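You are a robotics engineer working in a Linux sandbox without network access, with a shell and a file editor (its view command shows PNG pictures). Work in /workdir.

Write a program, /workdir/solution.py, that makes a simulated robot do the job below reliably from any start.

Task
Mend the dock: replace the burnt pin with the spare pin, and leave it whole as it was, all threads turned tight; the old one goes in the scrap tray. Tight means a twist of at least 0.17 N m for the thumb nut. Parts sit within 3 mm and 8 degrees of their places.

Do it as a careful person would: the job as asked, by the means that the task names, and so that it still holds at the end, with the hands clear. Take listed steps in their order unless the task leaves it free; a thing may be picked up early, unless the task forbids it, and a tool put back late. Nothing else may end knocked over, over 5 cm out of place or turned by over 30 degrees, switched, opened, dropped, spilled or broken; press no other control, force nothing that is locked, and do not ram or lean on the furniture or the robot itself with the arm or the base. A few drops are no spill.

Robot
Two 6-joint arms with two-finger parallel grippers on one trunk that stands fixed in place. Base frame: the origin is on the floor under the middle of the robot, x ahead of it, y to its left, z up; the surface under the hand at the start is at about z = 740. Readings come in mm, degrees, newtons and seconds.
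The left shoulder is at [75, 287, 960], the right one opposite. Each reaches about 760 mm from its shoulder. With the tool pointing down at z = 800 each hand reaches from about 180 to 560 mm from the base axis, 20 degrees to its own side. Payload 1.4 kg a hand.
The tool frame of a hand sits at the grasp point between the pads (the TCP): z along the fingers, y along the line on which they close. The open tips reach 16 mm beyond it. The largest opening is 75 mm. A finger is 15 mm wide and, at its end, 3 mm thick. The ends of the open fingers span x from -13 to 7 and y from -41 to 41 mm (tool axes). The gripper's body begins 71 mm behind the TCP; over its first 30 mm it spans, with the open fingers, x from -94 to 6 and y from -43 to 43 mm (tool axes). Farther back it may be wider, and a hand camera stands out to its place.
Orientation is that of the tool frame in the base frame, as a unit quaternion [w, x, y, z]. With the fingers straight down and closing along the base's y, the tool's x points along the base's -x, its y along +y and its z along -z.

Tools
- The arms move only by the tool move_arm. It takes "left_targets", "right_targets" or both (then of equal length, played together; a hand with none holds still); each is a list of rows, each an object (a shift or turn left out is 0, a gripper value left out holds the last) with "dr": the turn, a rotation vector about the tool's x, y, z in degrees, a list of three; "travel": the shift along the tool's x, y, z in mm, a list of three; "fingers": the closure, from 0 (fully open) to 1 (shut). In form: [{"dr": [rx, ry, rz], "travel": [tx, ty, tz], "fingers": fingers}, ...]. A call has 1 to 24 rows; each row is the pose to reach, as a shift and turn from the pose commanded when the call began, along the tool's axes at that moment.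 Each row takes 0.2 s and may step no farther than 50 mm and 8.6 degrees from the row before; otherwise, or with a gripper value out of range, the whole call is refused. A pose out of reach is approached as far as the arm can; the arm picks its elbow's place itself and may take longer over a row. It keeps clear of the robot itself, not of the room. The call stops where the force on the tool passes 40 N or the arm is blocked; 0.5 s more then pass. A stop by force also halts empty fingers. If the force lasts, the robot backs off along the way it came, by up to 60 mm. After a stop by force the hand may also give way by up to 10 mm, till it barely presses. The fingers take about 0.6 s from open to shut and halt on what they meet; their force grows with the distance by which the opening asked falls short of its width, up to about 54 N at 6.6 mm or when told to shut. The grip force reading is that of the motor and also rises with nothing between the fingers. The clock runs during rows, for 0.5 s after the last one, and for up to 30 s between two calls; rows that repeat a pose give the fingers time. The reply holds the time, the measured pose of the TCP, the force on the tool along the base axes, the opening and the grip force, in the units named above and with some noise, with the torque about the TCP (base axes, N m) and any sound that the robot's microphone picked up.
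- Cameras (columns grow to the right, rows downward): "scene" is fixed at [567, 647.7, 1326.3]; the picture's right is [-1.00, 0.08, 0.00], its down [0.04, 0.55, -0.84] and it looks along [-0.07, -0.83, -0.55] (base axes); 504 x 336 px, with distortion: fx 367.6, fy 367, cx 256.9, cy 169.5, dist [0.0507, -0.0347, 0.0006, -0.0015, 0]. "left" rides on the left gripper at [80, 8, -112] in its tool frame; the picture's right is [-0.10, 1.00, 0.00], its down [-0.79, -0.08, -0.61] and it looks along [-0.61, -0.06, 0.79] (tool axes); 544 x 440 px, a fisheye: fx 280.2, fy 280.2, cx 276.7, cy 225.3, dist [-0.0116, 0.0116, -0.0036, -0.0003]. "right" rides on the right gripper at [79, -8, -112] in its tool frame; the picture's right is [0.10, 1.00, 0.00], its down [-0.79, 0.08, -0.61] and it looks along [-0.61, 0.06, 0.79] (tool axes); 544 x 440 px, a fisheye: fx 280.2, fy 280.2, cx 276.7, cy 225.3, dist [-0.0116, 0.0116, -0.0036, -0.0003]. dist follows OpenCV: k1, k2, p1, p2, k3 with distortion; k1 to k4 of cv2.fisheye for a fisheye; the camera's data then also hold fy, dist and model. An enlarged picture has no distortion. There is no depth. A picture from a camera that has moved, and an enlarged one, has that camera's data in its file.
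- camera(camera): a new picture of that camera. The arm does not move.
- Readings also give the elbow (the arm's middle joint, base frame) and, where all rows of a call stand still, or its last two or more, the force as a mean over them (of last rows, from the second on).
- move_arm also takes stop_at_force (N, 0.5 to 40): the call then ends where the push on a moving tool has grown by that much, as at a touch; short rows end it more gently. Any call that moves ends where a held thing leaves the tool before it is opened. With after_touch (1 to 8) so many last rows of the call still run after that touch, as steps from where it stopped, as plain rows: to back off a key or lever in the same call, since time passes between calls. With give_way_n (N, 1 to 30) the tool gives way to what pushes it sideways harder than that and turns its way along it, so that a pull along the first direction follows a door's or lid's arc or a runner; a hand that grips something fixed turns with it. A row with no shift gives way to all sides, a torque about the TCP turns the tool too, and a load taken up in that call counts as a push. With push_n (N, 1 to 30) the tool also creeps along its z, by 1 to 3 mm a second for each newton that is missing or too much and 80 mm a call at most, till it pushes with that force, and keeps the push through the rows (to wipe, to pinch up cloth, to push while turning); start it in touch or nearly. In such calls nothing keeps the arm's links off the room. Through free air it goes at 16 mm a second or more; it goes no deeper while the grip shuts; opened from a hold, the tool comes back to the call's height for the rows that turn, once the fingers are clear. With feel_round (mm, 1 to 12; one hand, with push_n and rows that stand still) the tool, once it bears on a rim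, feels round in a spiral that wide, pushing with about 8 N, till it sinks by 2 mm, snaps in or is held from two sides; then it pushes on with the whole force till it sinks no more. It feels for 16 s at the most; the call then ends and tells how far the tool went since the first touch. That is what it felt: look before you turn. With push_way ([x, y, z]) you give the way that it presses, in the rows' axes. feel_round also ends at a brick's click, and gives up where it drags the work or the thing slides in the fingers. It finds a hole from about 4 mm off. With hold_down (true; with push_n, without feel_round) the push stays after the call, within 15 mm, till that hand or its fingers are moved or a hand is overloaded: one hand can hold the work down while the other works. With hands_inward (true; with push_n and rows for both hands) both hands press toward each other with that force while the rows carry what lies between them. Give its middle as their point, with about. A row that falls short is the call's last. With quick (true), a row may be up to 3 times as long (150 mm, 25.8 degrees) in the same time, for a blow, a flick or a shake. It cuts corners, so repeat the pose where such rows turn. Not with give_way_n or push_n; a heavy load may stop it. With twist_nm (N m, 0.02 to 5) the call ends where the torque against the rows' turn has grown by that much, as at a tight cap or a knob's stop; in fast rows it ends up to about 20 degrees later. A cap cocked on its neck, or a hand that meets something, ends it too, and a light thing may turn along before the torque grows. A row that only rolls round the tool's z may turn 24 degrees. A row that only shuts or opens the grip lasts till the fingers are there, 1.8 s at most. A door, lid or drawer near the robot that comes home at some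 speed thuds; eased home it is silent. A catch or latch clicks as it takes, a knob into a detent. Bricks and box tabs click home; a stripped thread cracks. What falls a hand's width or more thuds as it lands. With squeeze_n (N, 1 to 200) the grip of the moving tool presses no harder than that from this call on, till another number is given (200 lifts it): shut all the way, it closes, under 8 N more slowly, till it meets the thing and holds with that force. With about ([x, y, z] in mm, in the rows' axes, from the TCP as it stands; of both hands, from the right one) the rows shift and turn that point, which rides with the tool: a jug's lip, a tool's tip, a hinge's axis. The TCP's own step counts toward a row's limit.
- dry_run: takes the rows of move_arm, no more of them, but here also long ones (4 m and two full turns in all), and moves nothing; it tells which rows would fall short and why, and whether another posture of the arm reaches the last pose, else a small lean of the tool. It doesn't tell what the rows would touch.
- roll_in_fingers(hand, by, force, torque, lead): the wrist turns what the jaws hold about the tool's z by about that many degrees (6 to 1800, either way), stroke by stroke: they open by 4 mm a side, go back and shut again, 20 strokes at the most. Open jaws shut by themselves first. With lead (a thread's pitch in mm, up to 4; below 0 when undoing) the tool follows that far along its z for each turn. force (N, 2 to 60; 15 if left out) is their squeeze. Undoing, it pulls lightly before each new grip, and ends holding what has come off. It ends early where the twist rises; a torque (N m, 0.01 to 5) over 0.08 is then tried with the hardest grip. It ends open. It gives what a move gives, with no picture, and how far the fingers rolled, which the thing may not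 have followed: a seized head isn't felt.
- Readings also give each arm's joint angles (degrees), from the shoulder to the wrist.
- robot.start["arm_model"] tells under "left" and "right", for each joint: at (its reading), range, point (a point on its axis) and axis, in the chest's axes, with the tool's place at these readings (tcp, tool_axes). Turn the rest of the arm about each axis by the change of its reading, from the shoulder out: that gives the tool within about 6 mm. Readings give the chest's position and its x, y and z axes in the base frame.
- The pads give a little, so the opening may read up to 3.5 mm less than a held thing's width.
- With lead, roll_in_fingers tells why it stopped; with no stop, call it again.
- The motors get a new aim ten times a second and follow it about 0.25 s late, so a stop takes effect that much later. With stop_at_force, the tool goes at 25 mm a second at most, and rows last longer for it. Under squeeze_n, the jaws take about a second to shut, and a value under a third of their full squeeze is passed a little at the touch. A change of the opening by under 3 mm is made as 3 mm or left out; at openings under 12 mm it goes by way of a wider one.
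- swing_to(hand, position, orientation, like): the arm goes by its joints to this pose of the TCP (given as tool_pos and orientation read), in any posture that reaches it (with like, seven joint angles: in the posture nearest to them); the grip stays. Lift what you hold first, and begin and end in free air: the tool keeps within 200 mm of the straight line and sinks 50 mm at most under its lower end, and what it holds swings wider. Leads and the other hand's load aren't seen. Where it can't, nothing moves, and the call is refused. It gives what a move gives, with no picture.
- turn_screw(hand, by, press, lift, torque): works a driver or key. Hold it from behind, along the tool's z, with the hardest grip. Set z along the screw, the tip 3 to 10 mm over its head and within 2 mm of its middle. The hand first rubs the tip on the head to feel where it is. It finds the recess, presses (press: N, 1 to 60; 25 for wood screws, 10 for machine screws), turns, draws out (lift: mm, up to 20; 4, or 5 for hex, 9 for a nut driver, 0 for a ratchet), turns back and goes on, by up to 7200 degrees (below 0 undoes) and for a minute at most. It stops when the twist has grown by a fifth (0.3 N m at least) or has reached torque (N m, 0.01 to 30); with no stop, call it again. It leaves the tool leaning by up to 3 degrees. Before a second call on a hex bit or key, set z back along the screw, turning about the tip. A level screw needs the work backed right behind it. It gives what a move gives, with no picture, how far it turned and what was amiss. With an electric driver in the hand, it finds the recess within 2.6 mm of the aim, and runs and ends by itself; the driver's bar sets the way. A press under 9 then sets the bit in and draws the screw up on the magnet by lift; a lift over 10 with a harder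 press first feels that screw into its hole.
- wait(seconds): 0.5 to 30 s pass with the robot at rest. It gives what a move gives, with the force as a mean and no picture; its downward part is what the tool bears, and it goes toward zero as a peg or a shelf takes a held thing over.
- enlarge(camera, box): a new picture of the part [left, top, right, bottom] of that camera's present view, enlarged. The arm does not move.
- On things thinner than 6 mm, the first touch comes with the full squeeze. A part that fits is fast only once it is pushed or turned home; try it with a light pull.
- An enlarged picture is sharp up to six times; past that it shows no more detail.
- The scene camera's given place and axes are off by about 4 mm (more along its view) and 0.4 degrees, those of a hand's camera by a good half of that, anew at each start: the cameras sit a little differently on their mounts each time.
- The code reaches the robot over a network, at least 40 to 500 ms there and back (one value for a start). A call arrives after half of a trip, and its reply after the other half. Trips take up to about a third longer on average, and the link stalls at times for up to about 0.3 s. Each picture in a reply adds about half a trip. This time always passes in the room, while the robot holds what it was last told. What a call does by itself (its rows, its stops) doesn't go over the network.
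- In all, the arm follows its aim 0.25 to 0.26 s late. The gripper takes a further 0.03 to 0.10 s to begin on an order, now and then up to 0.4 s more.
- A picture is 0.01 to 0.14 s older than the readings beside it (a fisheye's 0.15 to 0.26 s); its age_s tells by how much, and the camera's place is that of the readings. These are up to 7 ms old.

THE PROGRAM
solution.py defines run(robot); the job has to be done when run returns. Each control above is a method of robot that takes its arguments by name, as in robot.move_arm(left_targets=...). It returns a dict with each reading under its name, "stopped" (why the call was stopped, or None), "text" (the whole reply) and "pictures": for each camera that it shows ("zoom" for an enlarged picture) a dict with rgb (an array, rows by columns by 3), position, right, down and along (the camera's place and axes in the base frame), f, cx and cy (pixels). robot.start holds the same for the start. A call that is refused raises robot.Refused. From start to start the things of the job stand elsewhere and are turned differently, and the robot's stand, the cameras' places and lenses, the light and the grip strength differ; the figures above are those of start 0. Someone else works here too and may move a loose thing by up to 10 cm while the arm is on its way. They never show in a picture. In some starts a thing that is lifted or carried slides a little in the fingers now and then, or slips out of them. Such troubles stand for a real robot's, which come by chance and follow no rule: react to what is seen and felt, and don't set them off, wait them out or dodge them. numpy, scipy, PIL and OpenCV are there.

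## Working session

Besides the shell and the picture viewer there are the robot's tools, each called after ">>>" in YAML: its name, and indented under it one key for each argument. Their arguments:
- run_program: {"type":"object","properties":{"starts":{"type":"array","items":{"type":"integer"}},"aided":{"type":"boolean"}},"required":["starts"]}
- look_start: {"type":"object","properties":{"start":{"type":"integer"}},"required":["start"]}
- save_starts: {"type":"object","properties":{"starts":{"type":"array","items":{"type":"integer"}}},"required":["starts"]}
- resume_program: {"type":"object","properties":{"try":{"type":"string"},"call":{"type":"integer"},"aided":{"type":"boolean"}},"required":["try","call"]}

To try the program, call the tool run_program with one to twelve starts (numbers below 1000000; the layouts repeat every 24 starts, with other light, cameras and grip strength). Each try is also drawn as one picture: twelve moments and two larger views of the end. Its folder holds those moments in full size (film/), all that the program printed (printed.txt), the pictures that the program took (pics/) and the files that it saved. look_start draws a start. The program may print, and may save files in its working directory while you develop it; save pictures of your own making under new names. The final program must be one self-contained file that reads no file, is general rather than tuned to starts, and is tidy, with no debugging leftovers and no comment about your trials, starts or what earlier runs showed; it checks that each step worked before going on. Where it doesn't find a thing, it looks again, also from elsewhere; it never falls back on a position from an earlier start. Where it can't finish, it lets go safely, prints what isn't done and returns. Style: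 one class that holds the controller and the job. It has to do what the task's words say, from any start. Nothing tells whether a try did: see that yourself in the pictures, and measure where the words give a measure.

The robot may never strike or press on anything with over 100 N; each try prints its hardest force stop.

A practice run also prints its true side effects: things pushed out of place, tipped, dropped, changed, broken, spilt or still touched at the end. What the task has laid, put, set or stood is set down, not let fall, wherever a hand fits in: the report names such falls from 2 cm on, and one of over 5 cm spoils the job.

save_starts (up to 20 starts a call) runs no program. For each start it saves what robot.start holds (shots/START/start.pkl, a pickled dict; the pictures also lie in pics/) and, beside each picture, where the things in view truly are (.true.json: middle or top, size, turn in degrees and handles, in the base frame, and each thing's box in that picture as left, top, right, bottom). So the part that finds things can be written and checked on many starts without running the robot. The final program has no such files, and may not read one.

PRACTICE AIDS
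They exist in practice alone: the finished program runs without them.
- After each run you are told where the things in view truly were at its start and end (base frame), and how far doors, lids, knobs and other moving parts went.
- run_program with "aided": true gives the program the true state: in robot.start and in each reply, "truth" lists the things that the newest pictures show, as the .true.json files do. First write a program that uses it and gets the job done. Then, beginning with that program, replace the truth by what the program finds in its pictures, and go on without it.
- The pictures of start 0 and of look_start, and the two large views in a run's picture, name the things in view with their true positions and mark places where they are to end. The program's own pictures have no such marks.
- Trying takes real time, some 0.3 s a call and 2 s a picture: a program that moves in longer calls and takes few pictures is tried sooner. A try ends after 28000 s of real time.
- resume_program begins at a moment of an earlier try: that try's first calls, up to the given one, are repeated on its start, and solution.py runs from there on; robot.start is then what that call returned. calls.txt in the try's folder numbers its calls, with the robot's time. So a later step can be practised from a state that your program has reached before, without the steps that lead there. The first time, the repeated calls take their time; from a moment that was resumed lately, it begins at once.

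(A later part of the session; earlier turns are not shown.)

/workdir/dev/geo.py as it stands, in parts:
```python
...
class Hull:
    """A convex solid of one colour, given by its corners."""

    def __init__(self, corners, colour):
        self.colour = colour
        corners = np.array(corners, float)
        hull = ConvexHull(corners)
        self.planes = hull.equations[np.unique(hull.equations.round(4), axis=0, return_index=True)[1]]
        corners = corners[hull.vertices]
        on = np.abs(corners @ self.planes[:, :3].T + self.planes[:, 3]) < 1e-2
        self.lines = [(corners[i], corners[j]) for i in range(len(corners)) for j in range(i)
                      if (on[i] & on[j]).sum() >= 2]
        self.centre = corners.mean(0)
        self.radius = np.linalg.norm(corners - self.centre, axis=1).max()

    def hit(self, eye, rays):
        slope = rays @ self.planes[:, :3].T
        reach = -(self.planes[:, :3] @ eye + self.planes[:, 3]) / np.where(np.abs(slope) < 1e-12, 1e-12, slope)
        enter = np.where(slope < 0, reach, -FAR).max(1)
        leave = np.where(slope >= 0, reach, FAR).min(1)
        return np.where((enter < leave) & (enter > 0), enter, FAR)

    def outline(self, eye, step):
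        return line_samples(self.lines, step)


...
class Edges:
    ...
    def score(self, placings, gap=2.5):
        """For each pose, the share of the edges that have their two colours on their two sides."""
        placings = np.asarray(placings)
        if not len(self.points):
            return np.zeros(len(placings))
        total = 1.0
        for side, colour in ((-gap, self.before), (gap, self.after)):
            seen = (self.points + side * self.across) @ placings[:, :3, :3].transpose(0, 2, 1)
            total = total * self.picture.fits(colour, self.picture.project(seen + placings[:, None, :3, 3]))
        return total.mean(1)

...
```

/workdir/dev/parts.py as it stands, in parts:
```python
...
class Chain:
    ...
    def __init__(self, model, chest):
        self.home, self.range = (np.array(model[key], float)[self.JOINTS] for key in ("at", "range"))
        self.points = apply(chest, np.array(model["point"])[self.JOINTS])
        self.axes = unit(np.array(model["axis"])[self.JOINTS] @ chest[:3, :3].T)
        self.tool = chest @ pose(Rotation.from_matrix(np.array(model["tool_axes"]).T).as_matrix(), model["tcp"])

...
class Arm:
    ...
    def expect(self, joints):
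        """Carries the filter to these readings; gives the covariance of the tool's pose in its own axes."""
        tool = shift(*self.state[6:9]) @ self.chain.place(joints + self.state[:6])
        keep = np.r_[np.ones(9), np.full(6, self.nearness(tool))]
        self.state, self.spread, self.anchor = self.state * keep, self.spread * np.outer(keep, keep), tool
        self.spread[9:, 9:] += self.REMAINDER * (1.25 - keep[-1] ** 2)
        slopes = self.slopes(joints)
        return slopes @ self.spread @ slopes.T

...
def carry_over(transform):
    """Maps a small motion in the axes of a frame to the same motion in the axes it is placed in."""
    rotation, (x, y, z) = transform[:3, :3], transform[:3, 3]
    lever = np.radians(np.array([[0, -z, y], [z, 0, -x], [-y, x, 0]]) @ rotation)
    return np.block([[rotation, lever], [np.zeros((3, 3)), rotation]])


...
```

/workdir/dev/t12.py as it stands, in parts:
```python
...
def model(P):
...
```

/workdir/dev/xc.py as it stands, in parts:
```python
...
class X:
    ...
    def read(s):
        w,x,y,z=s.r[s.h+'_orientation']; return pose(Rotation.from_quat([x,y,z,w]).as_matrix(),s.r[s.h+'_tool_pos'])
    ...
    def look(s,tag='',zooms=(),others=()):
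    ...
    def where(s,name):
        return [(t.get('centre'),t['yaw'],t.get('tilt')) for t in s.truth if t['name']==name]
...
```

View /tmp/a.png

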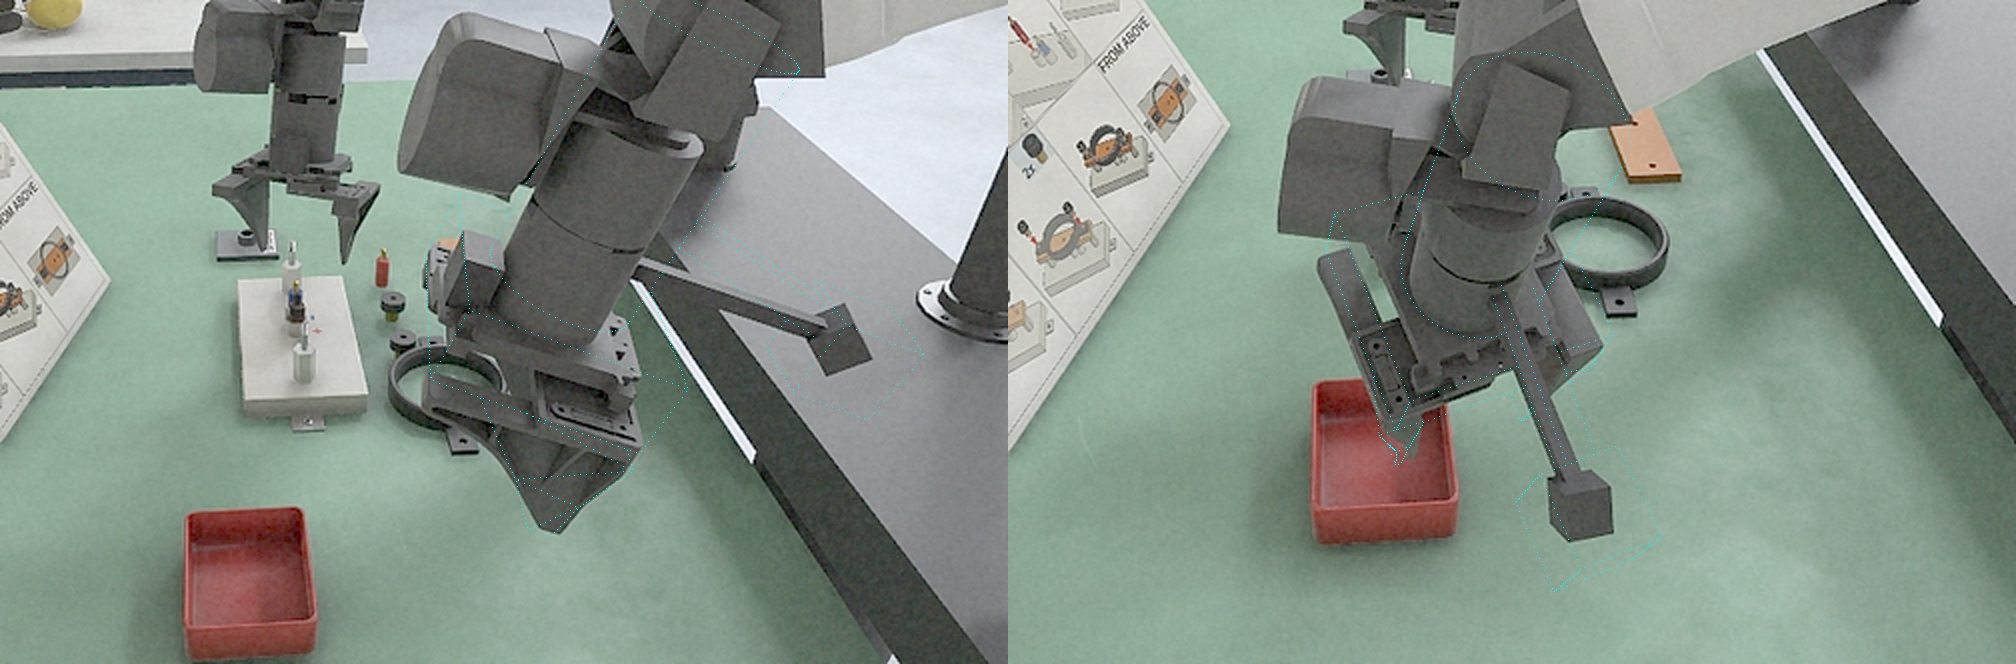

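```bash
mkdir -p /workdir/src && cd /workdir/src && cat > a_geo.py <<'E'
"""Mends the charger dock: takes it apart, swaps the burnt pin for the spare and builds it up again.

Solid models of the parts are fitted to the pictures of the hand cameras. The fixed base of the dock tells
where a hand truly is, and each part is measured before it is taken, in the fingers, and once it is down.
Lengths are in mm, angles in degrees, and poses are 4 x 4 matrices or stacks of them.
"""
from functools import lru_cache
from types import SimpleNamespace as Record

import cv2
import numpy as np
from scipy.spatial import ConvexHull
from scipy.spatial.transform import Rotation

# ---------------------------------------------------------------- poses

UP = np.array([0.0, 0.0, 1.0])
DOWN = np.diag([-1.0, 1.0, -1.0])
FAR = 1e6


def size(vectors):
    return np.linalg.norm(vectors, axis=-1)


def unit(vectors):
    return vectors / (size(vectors)[..., None] + 1e-12)


def turn(vectors):
    vectors = np.array(vectors, float)
    return Rotation.from_rotvec(vectors.reshape(-1, 3), degrees=True).as_matrix().reshape(vectors.shape + (3,))


def turn_of(matrices):
    return Rotation.from_matrix(np.array(matrices).reshape(-1, 3, 3)).as_rotvec(True).reshape(matrices.shape[:-1])


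def pose(rotation=np.eye(3), position=(0, 0, 0)):
    result = np.zeros(np.broadcast_shapes(np.shape(rotation)[:-2], np.shape(position)[:-1]) + (4, 4))
    result[..., :3, :3], result[..., :3, 3], result[..., 3, 3] = rotation, position, 1.0
    return result


def shift(x=0.0, y=0.0, z=0.0):
    return pose(position=np.stack(np.broadcast_arrays(x, y, z), -1))


def spin(yaw):
    return pose(turn(np.multiply.outer(yaw, UP)))


def twist(six):
    return pose(turn(np.asarray(six)[..., 3:]), np.asarray(six)[..., :3])


def twist_of(transform):
    return np.concatenate([transform[..., :3, 3], turn_of(transform[..., :3, :3])], -1)


def inv(transform):
    return np.linalg.inv(transform)


def apply(transform, points):
    return np.asarray(points, float) @ np.swapaxes(transform[..., :3, :3], -1, -2) + (
        transform[..., None, :3, 3] if transform.ndim > 2 else transform[:3, 3])


def offset(first, second):
    """The shift and turn, along the base axes, that lead from the second pose to the first."""
    rotation = first[..., :3, :3] @ np.swapaxes(second[..., :3, :3], -1, -2)
    return np.concatenate([first[..., :3, 3] - second[..., :3, 3], turn_of(rotation)], -1)


def displaced(transform, six):
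    return pose(turn(six[..., 3:]) @ transform[..., :3, :3], transform[..., :3, 3] + six[..., :3])


def carry_over(transform):
    """Maps a small motion in the axes of a frame to the same motion in the axes it is placed in."""
    rotation, (x, y, z) = transform[:3, :3], transform[:3, 3]
    lever = np.radians(np.array([[0, -z, y], [z, 0, -x], [-y, x, 0]]) @ rotation)
    return np.block([[rotation, lever], [np.zeros((3, 3)), rotation]])


def aim(heading, lean):
    """Rotation of the tool: fingers down, their tips leaning towards the heading."""
    return turn(np.multiply.outer(heading, UP)) @ turn(np.multiply.outer(lean, (0, -1, 0))) @ DOWN


def bearing(vectors):
    return np.degrees(np.arctan2(vectors[..., 1], vectors[..., 0]))


def wrap(angle):
    return (angle + 180.0) % 360.0 - 180.0


def angle_between(first, second):
    return np.degrees(np.arccos(np.clip((first * second).sum(-1), -1, 1)))


def ramp(value, zero, one):
    return np.clip((value - zero) / (one - zero), 0, 1)


def grid(*axes):
    return [part.ravel() for part in np.meshgrid(*axes, indexing="ij")]


# ---------------------------------------------------------------- solids; a body is a shape with a pose

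MAT, PALE, ORANGE, DARK, RED, BRASS, OTHER = range(7)


def hull(corners, colour):
    """A convex solid of one colour, given by its corners."""
    corners = np.array(corners, float)
    found = ConvexHull(corners)
    planes = found.equations[np.unique(found.equations.round(4), axis=0, return_index=True)[1]]
    corners = corners[found.vertices]
    on = np.abs(corners @ planes[:, :3].T + planes[:, 3]) < 1e-2
    lines = [(corners[i], corners[j]) for i in range(len(corners)) for j in range(i) if (on[i] & on[j]).sum() >= 2]
    return Record(round=False, colour=colour, planes=planes, lines=lines, centre=corners.mean(0),
                  radius=size(corners - corners.mean(0)).max())


def block(xs, ys, zs, colour, bevel=0.0):
    corners = []
    for cuts in bevel * (1 - np.eye(3)):
        corners += zip(*grid(*[(low + cut, high - cut) for (low, high), cut in zip((xs, ys, zs), cuts)]))
    return hull(corners, colour)


def lathe(profile, colour, y=0.0):
    """A solid of revolution about an upright axis, given by its convex (radius, height) profile."""
    profile, at = np.array(profile, float), np.array([0.0, y, 0.0])
    planes, heights = ConvexHull(profile).equations, profile[:, 1]
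    return Record(round=True, colour=colour, profile=profile, at=at, planes=planes[np.abs(planes[:, 1:]).sum(1) > 1e-6],
                  sides=[(a, b) for a, b in zip(profile, np.roll(profile, -1, 0)) if a[0] + b[0] > 0],
                  centre=at + UP * (heights.min() + heights.max()) / 2,
                  radius=np.hypot(profile[:, 0].max(), np.ptp(heights) / 2))


def rod(radius, low, high, colour, y=0.0, bevel=0.0):
    top = [(radius, high - bevel), (radius - bevel, high)] if bevel else [(radius, high)]
    return lathe([(0, low), (radius, low), *top, (0, high)], colour, y)


def shape_of(*solids):
    points = np.vstack([outline(solid, solid.centre + (FAR, 0, 0), 3.0)[0] for solid in solids])
    centre = (points.min(0) + points.max(0)) / 2
    return Record(solids=solids, points=points, centre=centre, radius=size(points - centre).max())


def outline(solid, eye, step):
    """Points on the edges of a solid and on its contour as seen from the eye, with their tangents."""
    points, tangents, lines = [np.zeros((0, 3))], [np.zeros((0, 3))], [] if solid.round else solid.lines
    if solid.round:
        x, y, z = eye - solid.at
        for (r0, z0), (r1, z1) in solid.sides:
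            cosine = (r0 + (r1 - r0) / (z1 - z0) * (z - z0)) / (np.hypot(x, y) + 1e-9) if z1 != z0 else 1.0
            for sign in (-1, 1) if abs(cosine) < 1 else ():
                angle = np.arctan2(y, x) + sign * np.arccos(cosine)
                out = np.array([np.cos(angle), np.sin(angle), 0.0])
                lines.append((solid.at + out * r0 + UP * z0, solid.at + out * r1 + UP * z1))
        for radius, height in solid.profile[solid.profile[:, 0] > 0]:
            angle = np.linspace(0, 2 * np.pi, max(8, int(2 * np.pi * radius / step)), endpoint=False)
            points.append(solid.at + UP * height + radius * np.c_[np.cos(angle), np.sin(angle), 0 * angle])
            tangents.append(np.c_[-np.sin(angle), np.cos(angle), 0 * angle])
    for start, end in lines:
        count = int(size(end - start) / step + 0.3)
        points.append(start + np.outer((np.arange(count) + 0.5) / max(count, 1), end - start))
        tangents.append(np.tile(unit(end - start), (count, 1)))
    return np.vstack(points), np.vstack(tangents)


def hit_hull(solid, eye, rays):
    slope = rays @ solid.planes[:, :3].T
    reach = -(solid.planes[:, :3] @ eye + solid.planes[:, 3]) / np.where(np.abs(slope) < 1e-12, 1e-12, slope)
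    enter, leave = np.where(slope < 0, reach, -FAR).max(1), np.where(slope >= 0, reach, FAR).min(1)
    return np.where((enter < leave) & (enter > 0), enter, FAR)


def hit_lathe(solid, eye, rays):
    eye, best = eye - solid.at, np.full(len(rays), FAR)
    across, along, away = size(rays[:, :2]) ** 2, rays[:, :2] @ eye[:2], eye[:2] @ eye[:2]
    rise = np.where(np.abs(rays[:, 2]) < 1e-9, 1e-9, rays[:, 2])
    for (r0, z0), (r1, z1) in solid.sides:
        if z0 == z1:
            reach = (z0 - eye[2]) / rise
            square = away + reach * (2 * along + reach * across)
            good = (reach > 0) & (square >= min(r0, r1) ** 2) & (square <= max(r0, r1) ** 2)
            best = np.where(good & (reach < best), reach, best)
            continue
        slope = (r1 - r0) / (z1 - z0)
        base = r0 + slope * (eye[2] - z0)
        a, b = across - (slope * rise) ** 2 + 1e-12, along - base * slope * rise
        disc = b * b - a * (away - base * base)
        for sign in (-1, 1):
            reach = (-b + sign * np.sqrt(np.maximum(disc, 0))) / a
            height = eye[2] + reach * rise
            good = (disc > 0) & (reach > 0) & (height >= min(z0, z1)) & (height <= max(z0, z1))
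            best = np.where(good & (reach < best), reach, best)
    return best


def cast(bodies, rays):
    """Distance and colour of what rays from the origin meet first."""
    depth, colour = np.full(len(rays), FAR), np.full(len(rays), MAT)
    for shape, placed in bodies:
        eye, local = inv(placed)[:3, 3], rays @ placed[:3, :3]
        for solid in shape.solids:
            centre = solid.centre - eye
            near = np.flatnonzero(centre @ centre - (local @ centre) ** 2 < solid.radius ** 2 + 1e-3)
            if len(near):
                reach = (hit_lathe if solid.round else hit_hull)(solid, eye, local[near])
                closer = reach < depth[near]
                depth[near[closer]], colour[near[closer]] = reach[closer], solid.colour
    return depth, colour


def distance(shape, points, limit):
    """A lower bound of the distance from each point to a shape, up to the limit."""
    result = np.full(points.shape[:-1], float(limit))
    close = size(points - shape.centre) < shape.radius + limit
    points, best = points[close], result[close]
    for solid in shape.solids:
        near = np.flatnonzero(size(points - solid.centre) < solid.radius + limit)
        local = np.c_[size((points[near] - solid.at)[:, :2]), points[near, 2]] if solid.round else points[near]
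        best[near] = np.minimum(best[near], (local @ solid.planes[:, :-1].T + solid.planes[:, -1]).max(1))
    result[close] = best
    return result


def room(shape, poses, bodies, limit):
    """For each pose of a shape, how far it keeps from the bodies, up to the limit."""
    result = np.full(len(poses), float(limit))
    for other, placed in bodies:
        relative = inv(placed) @ poses
        near = size(apply(relative, [shape.centre])[:, 0] - other.centre) < shape.radius + other.radius + limit
        for mover, fixed, poses_in in ((shape, other, relative[near]), (other, shape, inv(relative[near]))):
            result[near] = np.minimum(result[near], distance(fixed, apply(poses_in, mover.points), limit).min(1))
    return result


# ---------------------------------------------------------------- pictures

def picture_of(data, whole=None):
    """A picture with its lens, and for each pixel how well it fits each colour; whole is what it enlarges."""
    rgb = np.asarray(data["rgb"]).astype(np.float32)
    axes = Rotation.from_matrix(np.array([data["right"], data["down"], data["along"]], float).T).as_matrix()
    smooth = cv2.GaussianBlur(rgb, (0, 0), 0.7)
    logs = np.log(smooth + 8)
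    warm, yellow, bright = logs[..., 0] - logs[..., 1], logs[..., 1] - logs[..., 2], smooth.mean(2)
    mat = (warm < -0.17) & (yellow > 0.05) & (bright > 45)
    if whole:
        tint = whole.tint
    elif mat.sum() > 2000:
        tint = np.median(warm[mat]) + 0.30, np.median(yellow[mat]) - 0.14, np.median(bright[mat])
    else:
        tint = 0.0, 0.04, 100.0
    warm, yellow, bright = warm - tint[0], yellow - tint[1], bright / tint[2]
    green = ramp(warm, -0.12, -0.2)
    grey = (1 - green) * ramp(warm, 0.3, 0.18)
    colours = np.stack([
        green * ramp(bright, 0.2, 0.35),
        grey * ramp(bright, 0.55, 0.8),
        ramp(warm, 0.18, 0.32) * ramp(yellow, 0.25, 0.42) * ramp(bright, 0.25, 0.4),
        np.maximum(grey * ramp(bright, 0.85, 0.6), ramp(bright, 0.33, 0.25) * ramp(warm, 0.45, 0.3)),
        ramp(warm, 0.35, 0.6) * ramp(yellow, 0.42, 0.28),
        ramp(yellow, 0.2, 0.4) * ramp(warm, 0.7, 0.5)]).astype(np.float32)
    return Record(rgb=rgb, colours=colours, tint=tint, axes=axes, turned=whole.axes.T @ axes if whole else np.eye(3),
                  fisheye=data["dist"] if data.get("model") == "fisheye" else None, corner=np.array(rgb.shape[1::-1]),
                  focal=np.array([data["f"], data.get("fy", data["f"])]), centre=np.array([data["cx"], data["cy"]]))


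def project(picture, points):
    """Pixels of points given in the frame of the camera."""
    x, y, z = np.moveaxis(points @ picture.turned, -1, 0)
    scale = 1 / np.maximum(z, 1e-3)
    if picture.fisheye is not None:
        out = np.hypot(x, y) + 1e-9
        angle = np.minimum(np.arctan2(out, z), 1.5)
        scale = angle * np.polyval([*picture.fisheye[::-1], 1], angle ** 2) / out
    return np.stack([x * scale, y * scale], -1) * picture.focal + picture.centre


def rays_of(picture, pixels):
    """Directions of pixels of a whole, fisheye picture."""
    flat = (pixels - picture.centre) / picture.focal
    angle = size(flat)
    for _ in range(4):
        angle = size(flat) / np.polyval([*picture.fisheye[::-1], 1], angle ** 2)
    return np.c_[unit(flat) * np.sin(angle)[:, None], np.cos(angle)]


def inside(picture, pixels, margin):
    good = ((pixels >= margin) & (pixels <= picture.corner - 1 - margin)).all(-1)
    return good if picture.fisheye is None else good & (size(pixels - picture.centre) < 1.07 * picture.focal[0] - margin)


def likeness(picture, colour, pixels, beside=None):
    """How well pixels fit a colour. Next to another colour, whatever differs from that may pass for the mat."""
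    column, row = np.moveaxis(np.clip(np.rint(pixels), 0, picture.corner - 1).astype(int), -1, 0)
    value = picture.colours[colour, row, column]
    if beside is None:
        return value
    return np.maximum(value, (colour == MAT) * 0.7 * (1 - picture.colours[beside, row, column]))


# ---------------------------------------------------------------- fitting shapes to pictures

def edges_of(picture, shape, placed, others):
    """The borders between two colours that a body should show in a picture, as points of its shape."""
    eye, focal = inv(placed)[:3, 3], picture.focal[0]
    found = [outline(solid, eye, min(5 * size(solid.centre - eye) / focal, solid.radius / 4))
             for solid in shape.solids if solid.colour != OTHER]
    points, tangents = (np.vstack(part) for part in zip(*found))
    keep = inside(picture, project(picture, apply(placed, points)), 6)
    points, tangents, seen = points[keep], tangents[keep], apply(placed, points[keep])
    across = unit(np.cross(seen, tangents @ placed[:3, :3].T)) * size(seen)[:, None] / focal
    rays = unit(np.concatenate([seen + across * pixels for pixels in (-3.0, -0.05, 0.05, 3.0)]))
    depth, colour = (part.reshape(4, -1) for part in cast([(shape, placed), *others], rays))
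    keep = ((np.abs(depth[1:3].min(0) - size(seen)) < 1.0 + 0.002 * size(seen)) & (colour[1] != colour[2])
            & (colour[0] == colour[1]) & (colour[2] == colour[3]) & (colour != OTHER).all(0))
    return Record(picture=picture, points=points[keep], across=across[keep] @ placed[:3, :3],
                  before=colour[1, keep], after=colour[2, keep])


def edge_score(edges, poses, gap):
    """For each pose, the share of the edges that have their two colours on their two sides."""
    total = 1.0
    for side, colour, beside in ((-gap, edges.before, edges.after), (gap, edges.after, edges.before)):
        pixels = project(edges.picture, apply(poses, edges.points + side * edges.across))
        total = total * likeness(edges.picture, colour, pixels, beside)
    return total.sum(1) / (len(edges.points) + 3)


def edge_offsets(edges, placed, reach):
    """How far across each edge the picture shows it (pixels), how sure that is, and how it moves with the pose."""
    picture = edges.picture
    at = project(picture, apply(placed, edges.points))
    normal = unit(project(picture, apply(placed, edges.points + edges.across)) - at)
    slopes = ((project(picture, apply(placed @ twist(0.01 * np.eye(6)), edges.points)) - at) * normal).sum(2).T * 100
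    steps = np.arange(-reach - 4, reach + 4.1, 0.5)
    line, along = at[:, None] + normal[:, None] * steps[:, None], normal[:, None, ::-1] * (1, -1)
    before = likeness(picture, edges.before[:, None], line, edges.after[:, None])
    after = likeness(picture, edges.after[:, None], line, edges.before[:, None])
    rgb = sum(cv2.remap(picture.rgb, (line + along * k).astype(np.float32), None, cv2.INTER_LINEAR,
                        borderMode=cv2.BORDER_REPLICATE) for k in (-1.2, 0, 1.2)) / 3
    match = (before[:, 2:-14] + before[:, 4:-12]) * (after[:, 12:-4] + after[:, 14:-2]) / 4
    change = unit(rgb[:, 12:-4] - rgb[:, 4:-12])
    steep = ((rgb[:, 9:-7] - rgb[:, 7:-9]) * change).sum(2)
    merit = match * np.sqrt(np.maximum(steep, 0)) * np.exp(-0.5 * (steps[8:-8] / (reach + 1)) ** 2)
    rows, best = np.arange(len(at)), merit.argmax(1)
    rise = np.diff((rgb[rows[:, None], best[:, None] + np.arange(3, 13)] * change[rows, best, None]).sum(2), axis=1)
    rise = np.maximum(rise - 0.3 * rise.max(1, keepdims=True), 0) + 1e-6
    found = steps[best + 8] + (rise * (np.arange(9) - 4.5)).sum(1) / rise.sum(1) * 0.5
    sure = ramp(match[rows, best], 0.15, 0.6) * ramp(steep[rows, best], 1.5, 6.0)
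    return found, sure * inside(picture, at + normal * found[:, None], 4), slopes


def spread(*deviations):
    return np.diag(np.square(np.array(deviations, float)))


def align(picture, bodies, covariance, others, tries=400):
    """Moves bodies as one to where their edges best meet the picture; gives the score and the first one's pose."""
    first, random = bodies[0][1], np.random.default_rng(0)
    parts = [(edges_of(picture, *body, [*bodies[:i], *bodies[i + 1:], *others]), inv(first) @ body[1])
             for i, body in enumerate(bodies)]
    weights = np.array([len(edges.points) + 1e-6 for edges, _ in parts])
    for scale, gap in ((1.3, 6), (0.5, 4), (0.2, 3), (0.08, 2)):
        moves = random.multivariate_normal(np.zeros(6), covariance * scale ** 2, tries)
        moves[0] = 0
        poses = first @ twist(moves)
        scores = weights @ [edge_score(edges, poses @ local, gap) for edges, local in parts] / weights.sum()
        first = poses[scores.argmax()]
    return scores.max(), first


def fit(pictures, shape, guess, covariance, others, start=None, riders=(), reaches=(9, 5, 3, 2)):
    """Refines the pose of a shape in the camera's frame; riders are bodies that sit on it with a little play."""
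    shapes = [shape] + [rider for rider, _ in riders]
    guesses = [guess] + [local for _, local in riders]
    poses = [guess if start is None else start] + guesses[1:]
    prior = np.diag(np.tile([0.7, 0.7, 0.15, 0.15, 0.15, 0.5], len(shapes)) ** -2.0)
    prior[:6, :6] = inv(covariance)
    for reach in reaches:
        bodies = list(zip(shapes, [poses[0]] + [poses[0] @ local for local in poses[1:]]))
        parts = [(np.zeros(0), np.zeros(0), np.zeros((0, len(prior))))]
        for i, body in enumerate(bodies):
            for picture in pictures:
                edges = edges_of(picture, *body, [*bodies[:i], *bodies[i + 1:], *others])
                if len(edges.points):
                    found, sure, own = edge_offsets(edges, body[1], reach)
                    slopes = np.zeros((len(own), len(prior)))
                    slopes[:, :6] = own @ carry_over(inv(body[1]) @ poses[0])
                    slopes[:, 6 * i:6 * i + 6] = own
                    parts.append((found, sure, slopes))
        found, sure, slopes = (np.concatenate(part) for part in zip(*parts))
        away, step = twist_of(inv(np.array(guesses)) @ poses).ravel(), np.zeros(len(prior))
        for width in np.geomspace(reach + 1.0, max(0.7, reach / 5), 6):
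            weighted = slopes.T * sure / (1 + ((found - slopes @ step) / width) ** 2) ** 2
            information = prior + weighted @ slopes
            step = np.linalg.solve(information, weighted @ found - prior @ away)
        poses = list(poses @ twist(step.reshape(-1, 6)))
    count = int(((np.abs(found - slopes @ step) < 1.3) & (sure > 0.3)).sum())
    return Record(pose=poses[0], riders=poses[1:], count=count, expected=len(found), share=count / (len(found) + 3),
                  covariance=inv(information)[:6, :6])


E
cat > b_arm.py <<'E'
# ---------------------------------------------------------------- the arms

JOINTS = [0, 1, 3, 4, 5, 6]
ELBOW = 2
MOUNTS = {"right": (79.6, -7.5, -111.1, -30.57, -27.74, 81.07), "left": (79.2, 8.1, -111.1, -28.46, -31.4, 91.73)}
REMAINDER = spread(0.9, 0.9, 0.9, 0.3, 0.3, 0.3)
PAD = np.array([-1.0, 0.0, 10.0])


@lru_cache(None)
def gripper(width, colour=OTHER, margin=0.0):
    solids = [block((-94, 9), (-45 - width / 2, 45 + width / 2), (-230, -55), OTHER),
              block((68, 104), (-22, 22), (-140, -103), OTHER)]
    for side in (-1, 1):
        sections = [[(x, side * (width / 2 + y), z) for x, y in (
            (front + margin, -margin), (back - margin, -margin), (front + margin, thick + margin), (back, 3 + margin))]
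            for z, front, back, thick in ((16 + margin, 6, -6.4, 2.95), (-11.7, 6.15, -27.1, 7.7), (-55, 7, -69, 25))]
        solids += [hull(sections[0] + sections[1], colour), hull(sections[1] + sections[2], colour)]
    return shape_of(*solids)


def arm_of(name, model, chest):
    """An arm's joints, with a Kalman filter for the difference between its readings and its true pose.

    The state holds six joint offsets, a shift of the whole arm, and a remainder in the tool's axes that is
    valid only near the place of the last look."""
    covariance = spread(5, 1, 1, 4, 4, 4, 45, 45, 15, *[0] * 6)
    covariance[9:, 9:] = REMAINDER
    tool = chest @ pose(Rotation.from_matrix(np.array(model["tool_axes"]).T).as_matrix(), model["tcp"])
    return Record(name=name, home=np.array(model["at"])[JOINTS], range=np.array(model["range"])[JOINTS], tool=tool,
                  points=apply(chest, np.array(model["point"])[JOINTS]),
                  axes=unit(np.array(model["axis"])[JOINTS] @ chest[:3, :3].T),
                  state=np.zeros(15), covariance=covariance, anchor=tool, mount=twist(MOUNTS[name]),
                  lead=np.zeros(6), calibrated=False)


def links(arm, joints):
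    """The tool's pose as it is read at these joint angles, and how it moves with each joint (base axes)."""
    total, points, axes = pose(position=0 * joints[..., :3]), [], []
    rotations = np.moveaxis(turn(arm.axes * (joints - arm.home)[..., None]), -3, 0)
    for point, axis, rotation in zip(arm.points, arm.axes, rotations):
        points.append(total[..., :3, :3] @ point + total[..., :3, 3])
        axes.append(total[..., :3, :3] @ axis)
        total = total @ pose(rotation, point - rotation @ point)
    tool, points, axes = total @ arm.tool, np.stack(points, -2), np.stack(axes, -2)
    moves = np.concatenate([np.radians(np.cross(axes, tool[..., None, :3, 3] - points)), axes], -1)
    return tool, np.swapaxes(moves, -1, -2)


def solve(arm, goals, seeds, limits):
    """Joint angles for poses of the tool as it is read, and how far they miss them."""
    stack, weight = goals.shape[:-2], np.array([1, 1, 1, 3, 3, 3.0])
    joints = np.broadcast_to(seeds, stack + (6,)).reshape(-1, 6).copy()
    goals, misses, busy = goals.reshape(-1, 4, 4), np.zeros(len(joints)), np.arange(len(joints))
    for _ in range(30):
        if not len(busy):
            break
        tools, moves = links(arm, joints[busy])
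        miss, moves = offset(goals[busy], tools) * weight, moves * weight[:, None]
        across = np.swapaxes(moves, 1, 2)
        step = np.linalg.solve(across @ moves + 0.02 * np.eye(6), across @ miss[..., None])[..., 0]
        ahead = np.clip(joints[busy] + step / np.maximum(1, np.abs(step).max(1, keepdims=True) / 20), *limits.T)
        moving = np.abs(ahead - joints[busy]).max(1) > 0.004
        joints[busy], misses[busy] = ahead, size(miss)
        busy = busy[moving]
    return joints.reshape(stack + (6,)), misses.reshape(stack)


def nearness(arm, tools):
    away = offset(tools, arm.anchor)
    return np.exp(-(size(away[..., :3]) + 2 * size(away[..., 3:])) / 100)[..., None]


def rough_pose(arm, joints):
    return shift(*arm.state[6:9]) @ links(arm, joints + arm.state[:6])[0]


def true_pose(arm, joints):
    tools = rough_pose(arm, joints)
    return tools @ twist(arm.state[9:] * nearness(arm, tools))


def joints_for(arm, goals, seeds, margin=1.0):
    """The joint readings at which the tool truly has these poses, and how far they miss them."""
    rough = shift(*-arm.state[6:9]) @ goals @ inv(twist(arm.state[9:] * nearness(arm, goals)))
    limits = arm.range + arm.state[:6, None] + margin * np.outer([1, 1, 4, 1, 1, 1], [1, -1])
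    joints, misses = solve(arm, rough, seeds + arm.state[:6], limits)
    return joints - arm.state[:6], misses


def state_slopes(arm, joints):
    """How the tool moves, in its own axes, with each part of the filter's state."""
    tool, moves = links(arm, joints + arm.state[:6])
    return np.c_[np.kron(np.eye(2), tool[:3, :3].T) @ np.c_[moves, np.eye(6, 3)], np.eye(6)]


def predict(arm, joints, noise):
    """Carries the filter to these readings; gives the covariance of the tool's pose in its own axes."""
    tool = rough_pose(arm, joints)
    keep = np.r_[np.ones(9), np.repeat(nearness(arm, tool), 6)]
    arm.state, arm.covariance, arm.anchor = arm.state * keep, arm.covariance * np.outer(keep, keep), tool
    arm.covariance[9:, 9:] += REMAINDER * (1 + noise - keep[-1] ** 2)
    slopes = state_slopes(arm, joints)
    return slopes @ arm.covariance @ slopes.T


def correct(arm, joints, tool, covariance):
    """Takes over a pose of the tool that was fitted with what predict gave as its prior."""
    slopes = state_slopes(arm, joints)
    gain = arm.covariance @ slopes.T @ inv(slopes @ arm.covariance @ slopes.T)
    arm.covariance = arm.covariance - gain @ slopes @ arm.covariance + gain @ covariance @ gain.T
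    for _ in range(4):
        arm.state = arm.state + gain @ twist_of(inv(true_pose(arm, joints)) @ tool)
        arm.anchor = rough_pose(arm, joints)


def radial(arm, points):
    """The heading from an arm's shoulder to points."""
    return bearing(points - arm.points[0] - arm.state[6:9])


def pad_at(points, heading, lean):
    """Tool poses with the middle of the pads over these points and the lowest fingertip level with them."""
    rotation = aim(heading, lean)
    drop = -(rotation @ (np.array([(6, 0, 16), (-6.4, 0, 16)]) - PAD).T)[..., 2, :].min(-1)
    return pose(rotation, points - rotation @ PAD + np.multiply.outer(drop, UP))


E
python3 - <<'E'
import pickle,sys
exec(open('/workdir/src/a_geo.py').read()+open('/workdir/src/b_arm.py').read())
s=pickle.load(open('/workdir/shots/0/start.pkl','rb'))
print(s.keys()); print({k:v for k,v in s['pictures']['right'].items() if k!='rgb'})
a=arm_of('right',s['arm_model']['right'],shift(0,0,960))
import time
h,l=grid(np.arange(-120,121,15.),np.arange(0,56,5.)); T=pad_at(np.array([500,-150,780.]),h+20,l)
t=time.time(); q,m=joints_for(a,T,a.home,3); print(time.time()-t,len(T)); print((m<.5).reshape(17,-1).astype(int).T)
E
```

```text
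dict_keys(['stopped', 'text', 'clock', 'left_tool_pos', 'left_orientation', 'left_wrist_force', 'left_ft_torque', 'left_width', 'left_finger_force', 'left_joint angles', 'left_elbow', 'right_tool_pos', 'right_orientation', 'right_wrist_force', 'right_ft_torque', 'right_width', 'right_finger_force', 'right_joint angles', 'right_elbow', 'chest position', 'chest axes', 'pictures', 'arm_model'])
{'position': array([ 234.7, -245. , 1104. ]), 'right': array([-0.0984,  0.9951,  0.0049]), 'down': array([0.7969, 0.0759, 0.5992]), 'along': array([ 0.5959,  0.063 , -0.8006]), 'f': 280.2, 'cx': 276.7, 'cy': 225.3, 'fy': 280.2, 'dist': array([-0.0116,  0.0116, -0.0036, -0.0003]), 'model': 'fisheye', 'age_s': 0.178}
0.015184879302978516 204
[[1 1 1 1 1 1 1 1 1 1 1 1 1 1 1 1 0]
 [0 1 1 1 1 1 1 1 1 1 1 1 1 1 1 1 0]
 [0 1 1 1 1 1 1 1 1 1 1 1 1 1 1 1 0]
 [0 1 1 1 1 1 1 1 1 1 1 1 1 1 1 1 0]
 [0 1 1 1 1 1 1 1 1 1 1 1 1 1 1 1 0]
 [0 1 1 1 1 1 1 1 1 1 1 1 1 1 1 1 0]
 [0 1 1 1 1 1 1 1 1 1 1 1 1 1 1 1 0]
 [0 0 1 1 1 1 1 1 1 1 1 1 1 1 1 0 0]
 [0 0 1 1 1 1 1 1 1 1 1 1 1 1 1 0 0]
 [0 0 1 1 1 1 1 1 1 1 1 1 1 1 1 0 0]
 [0 0 1 1 1 1 1 1 1 1 1 1 1 1 1 0 0]
 [0 0 1 1 1 1 1 1 1 1 1 1 1 1 0 0 0]]
```

```bash
cd /workdir; ls; ls src dev runs; wc src/*
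```

```text
dev
mont.py
pics
runs
shots
solution.py
src
start0
dev:
base.py
build.sh
dims.py
dv.py
e1.py
e2.py
e3.py
e4.py
e5.py
e6.py
e7.py
e8.py
e9.py
geo.py
kin.py
ld.py
parts.py
t1.py
t10.py
t11.py
t12.py
t13.py
t14.py
t15.py
t2.py
t3.py
t4.py
t5.py
t6.py
t7.py
t8.py
t9.py
xc.py

runs:
002_start0
003_start0
004_start0
005_start0
006_start0
007_start0
008_start0
009_start0
010_start0
011_start0
012_start0

src:
a_geo.py
b_arm.py
  414  2559 20268 src/a_geo.py
  128   802  6310 src/b_arm.py
  542  3361 26578 total
```

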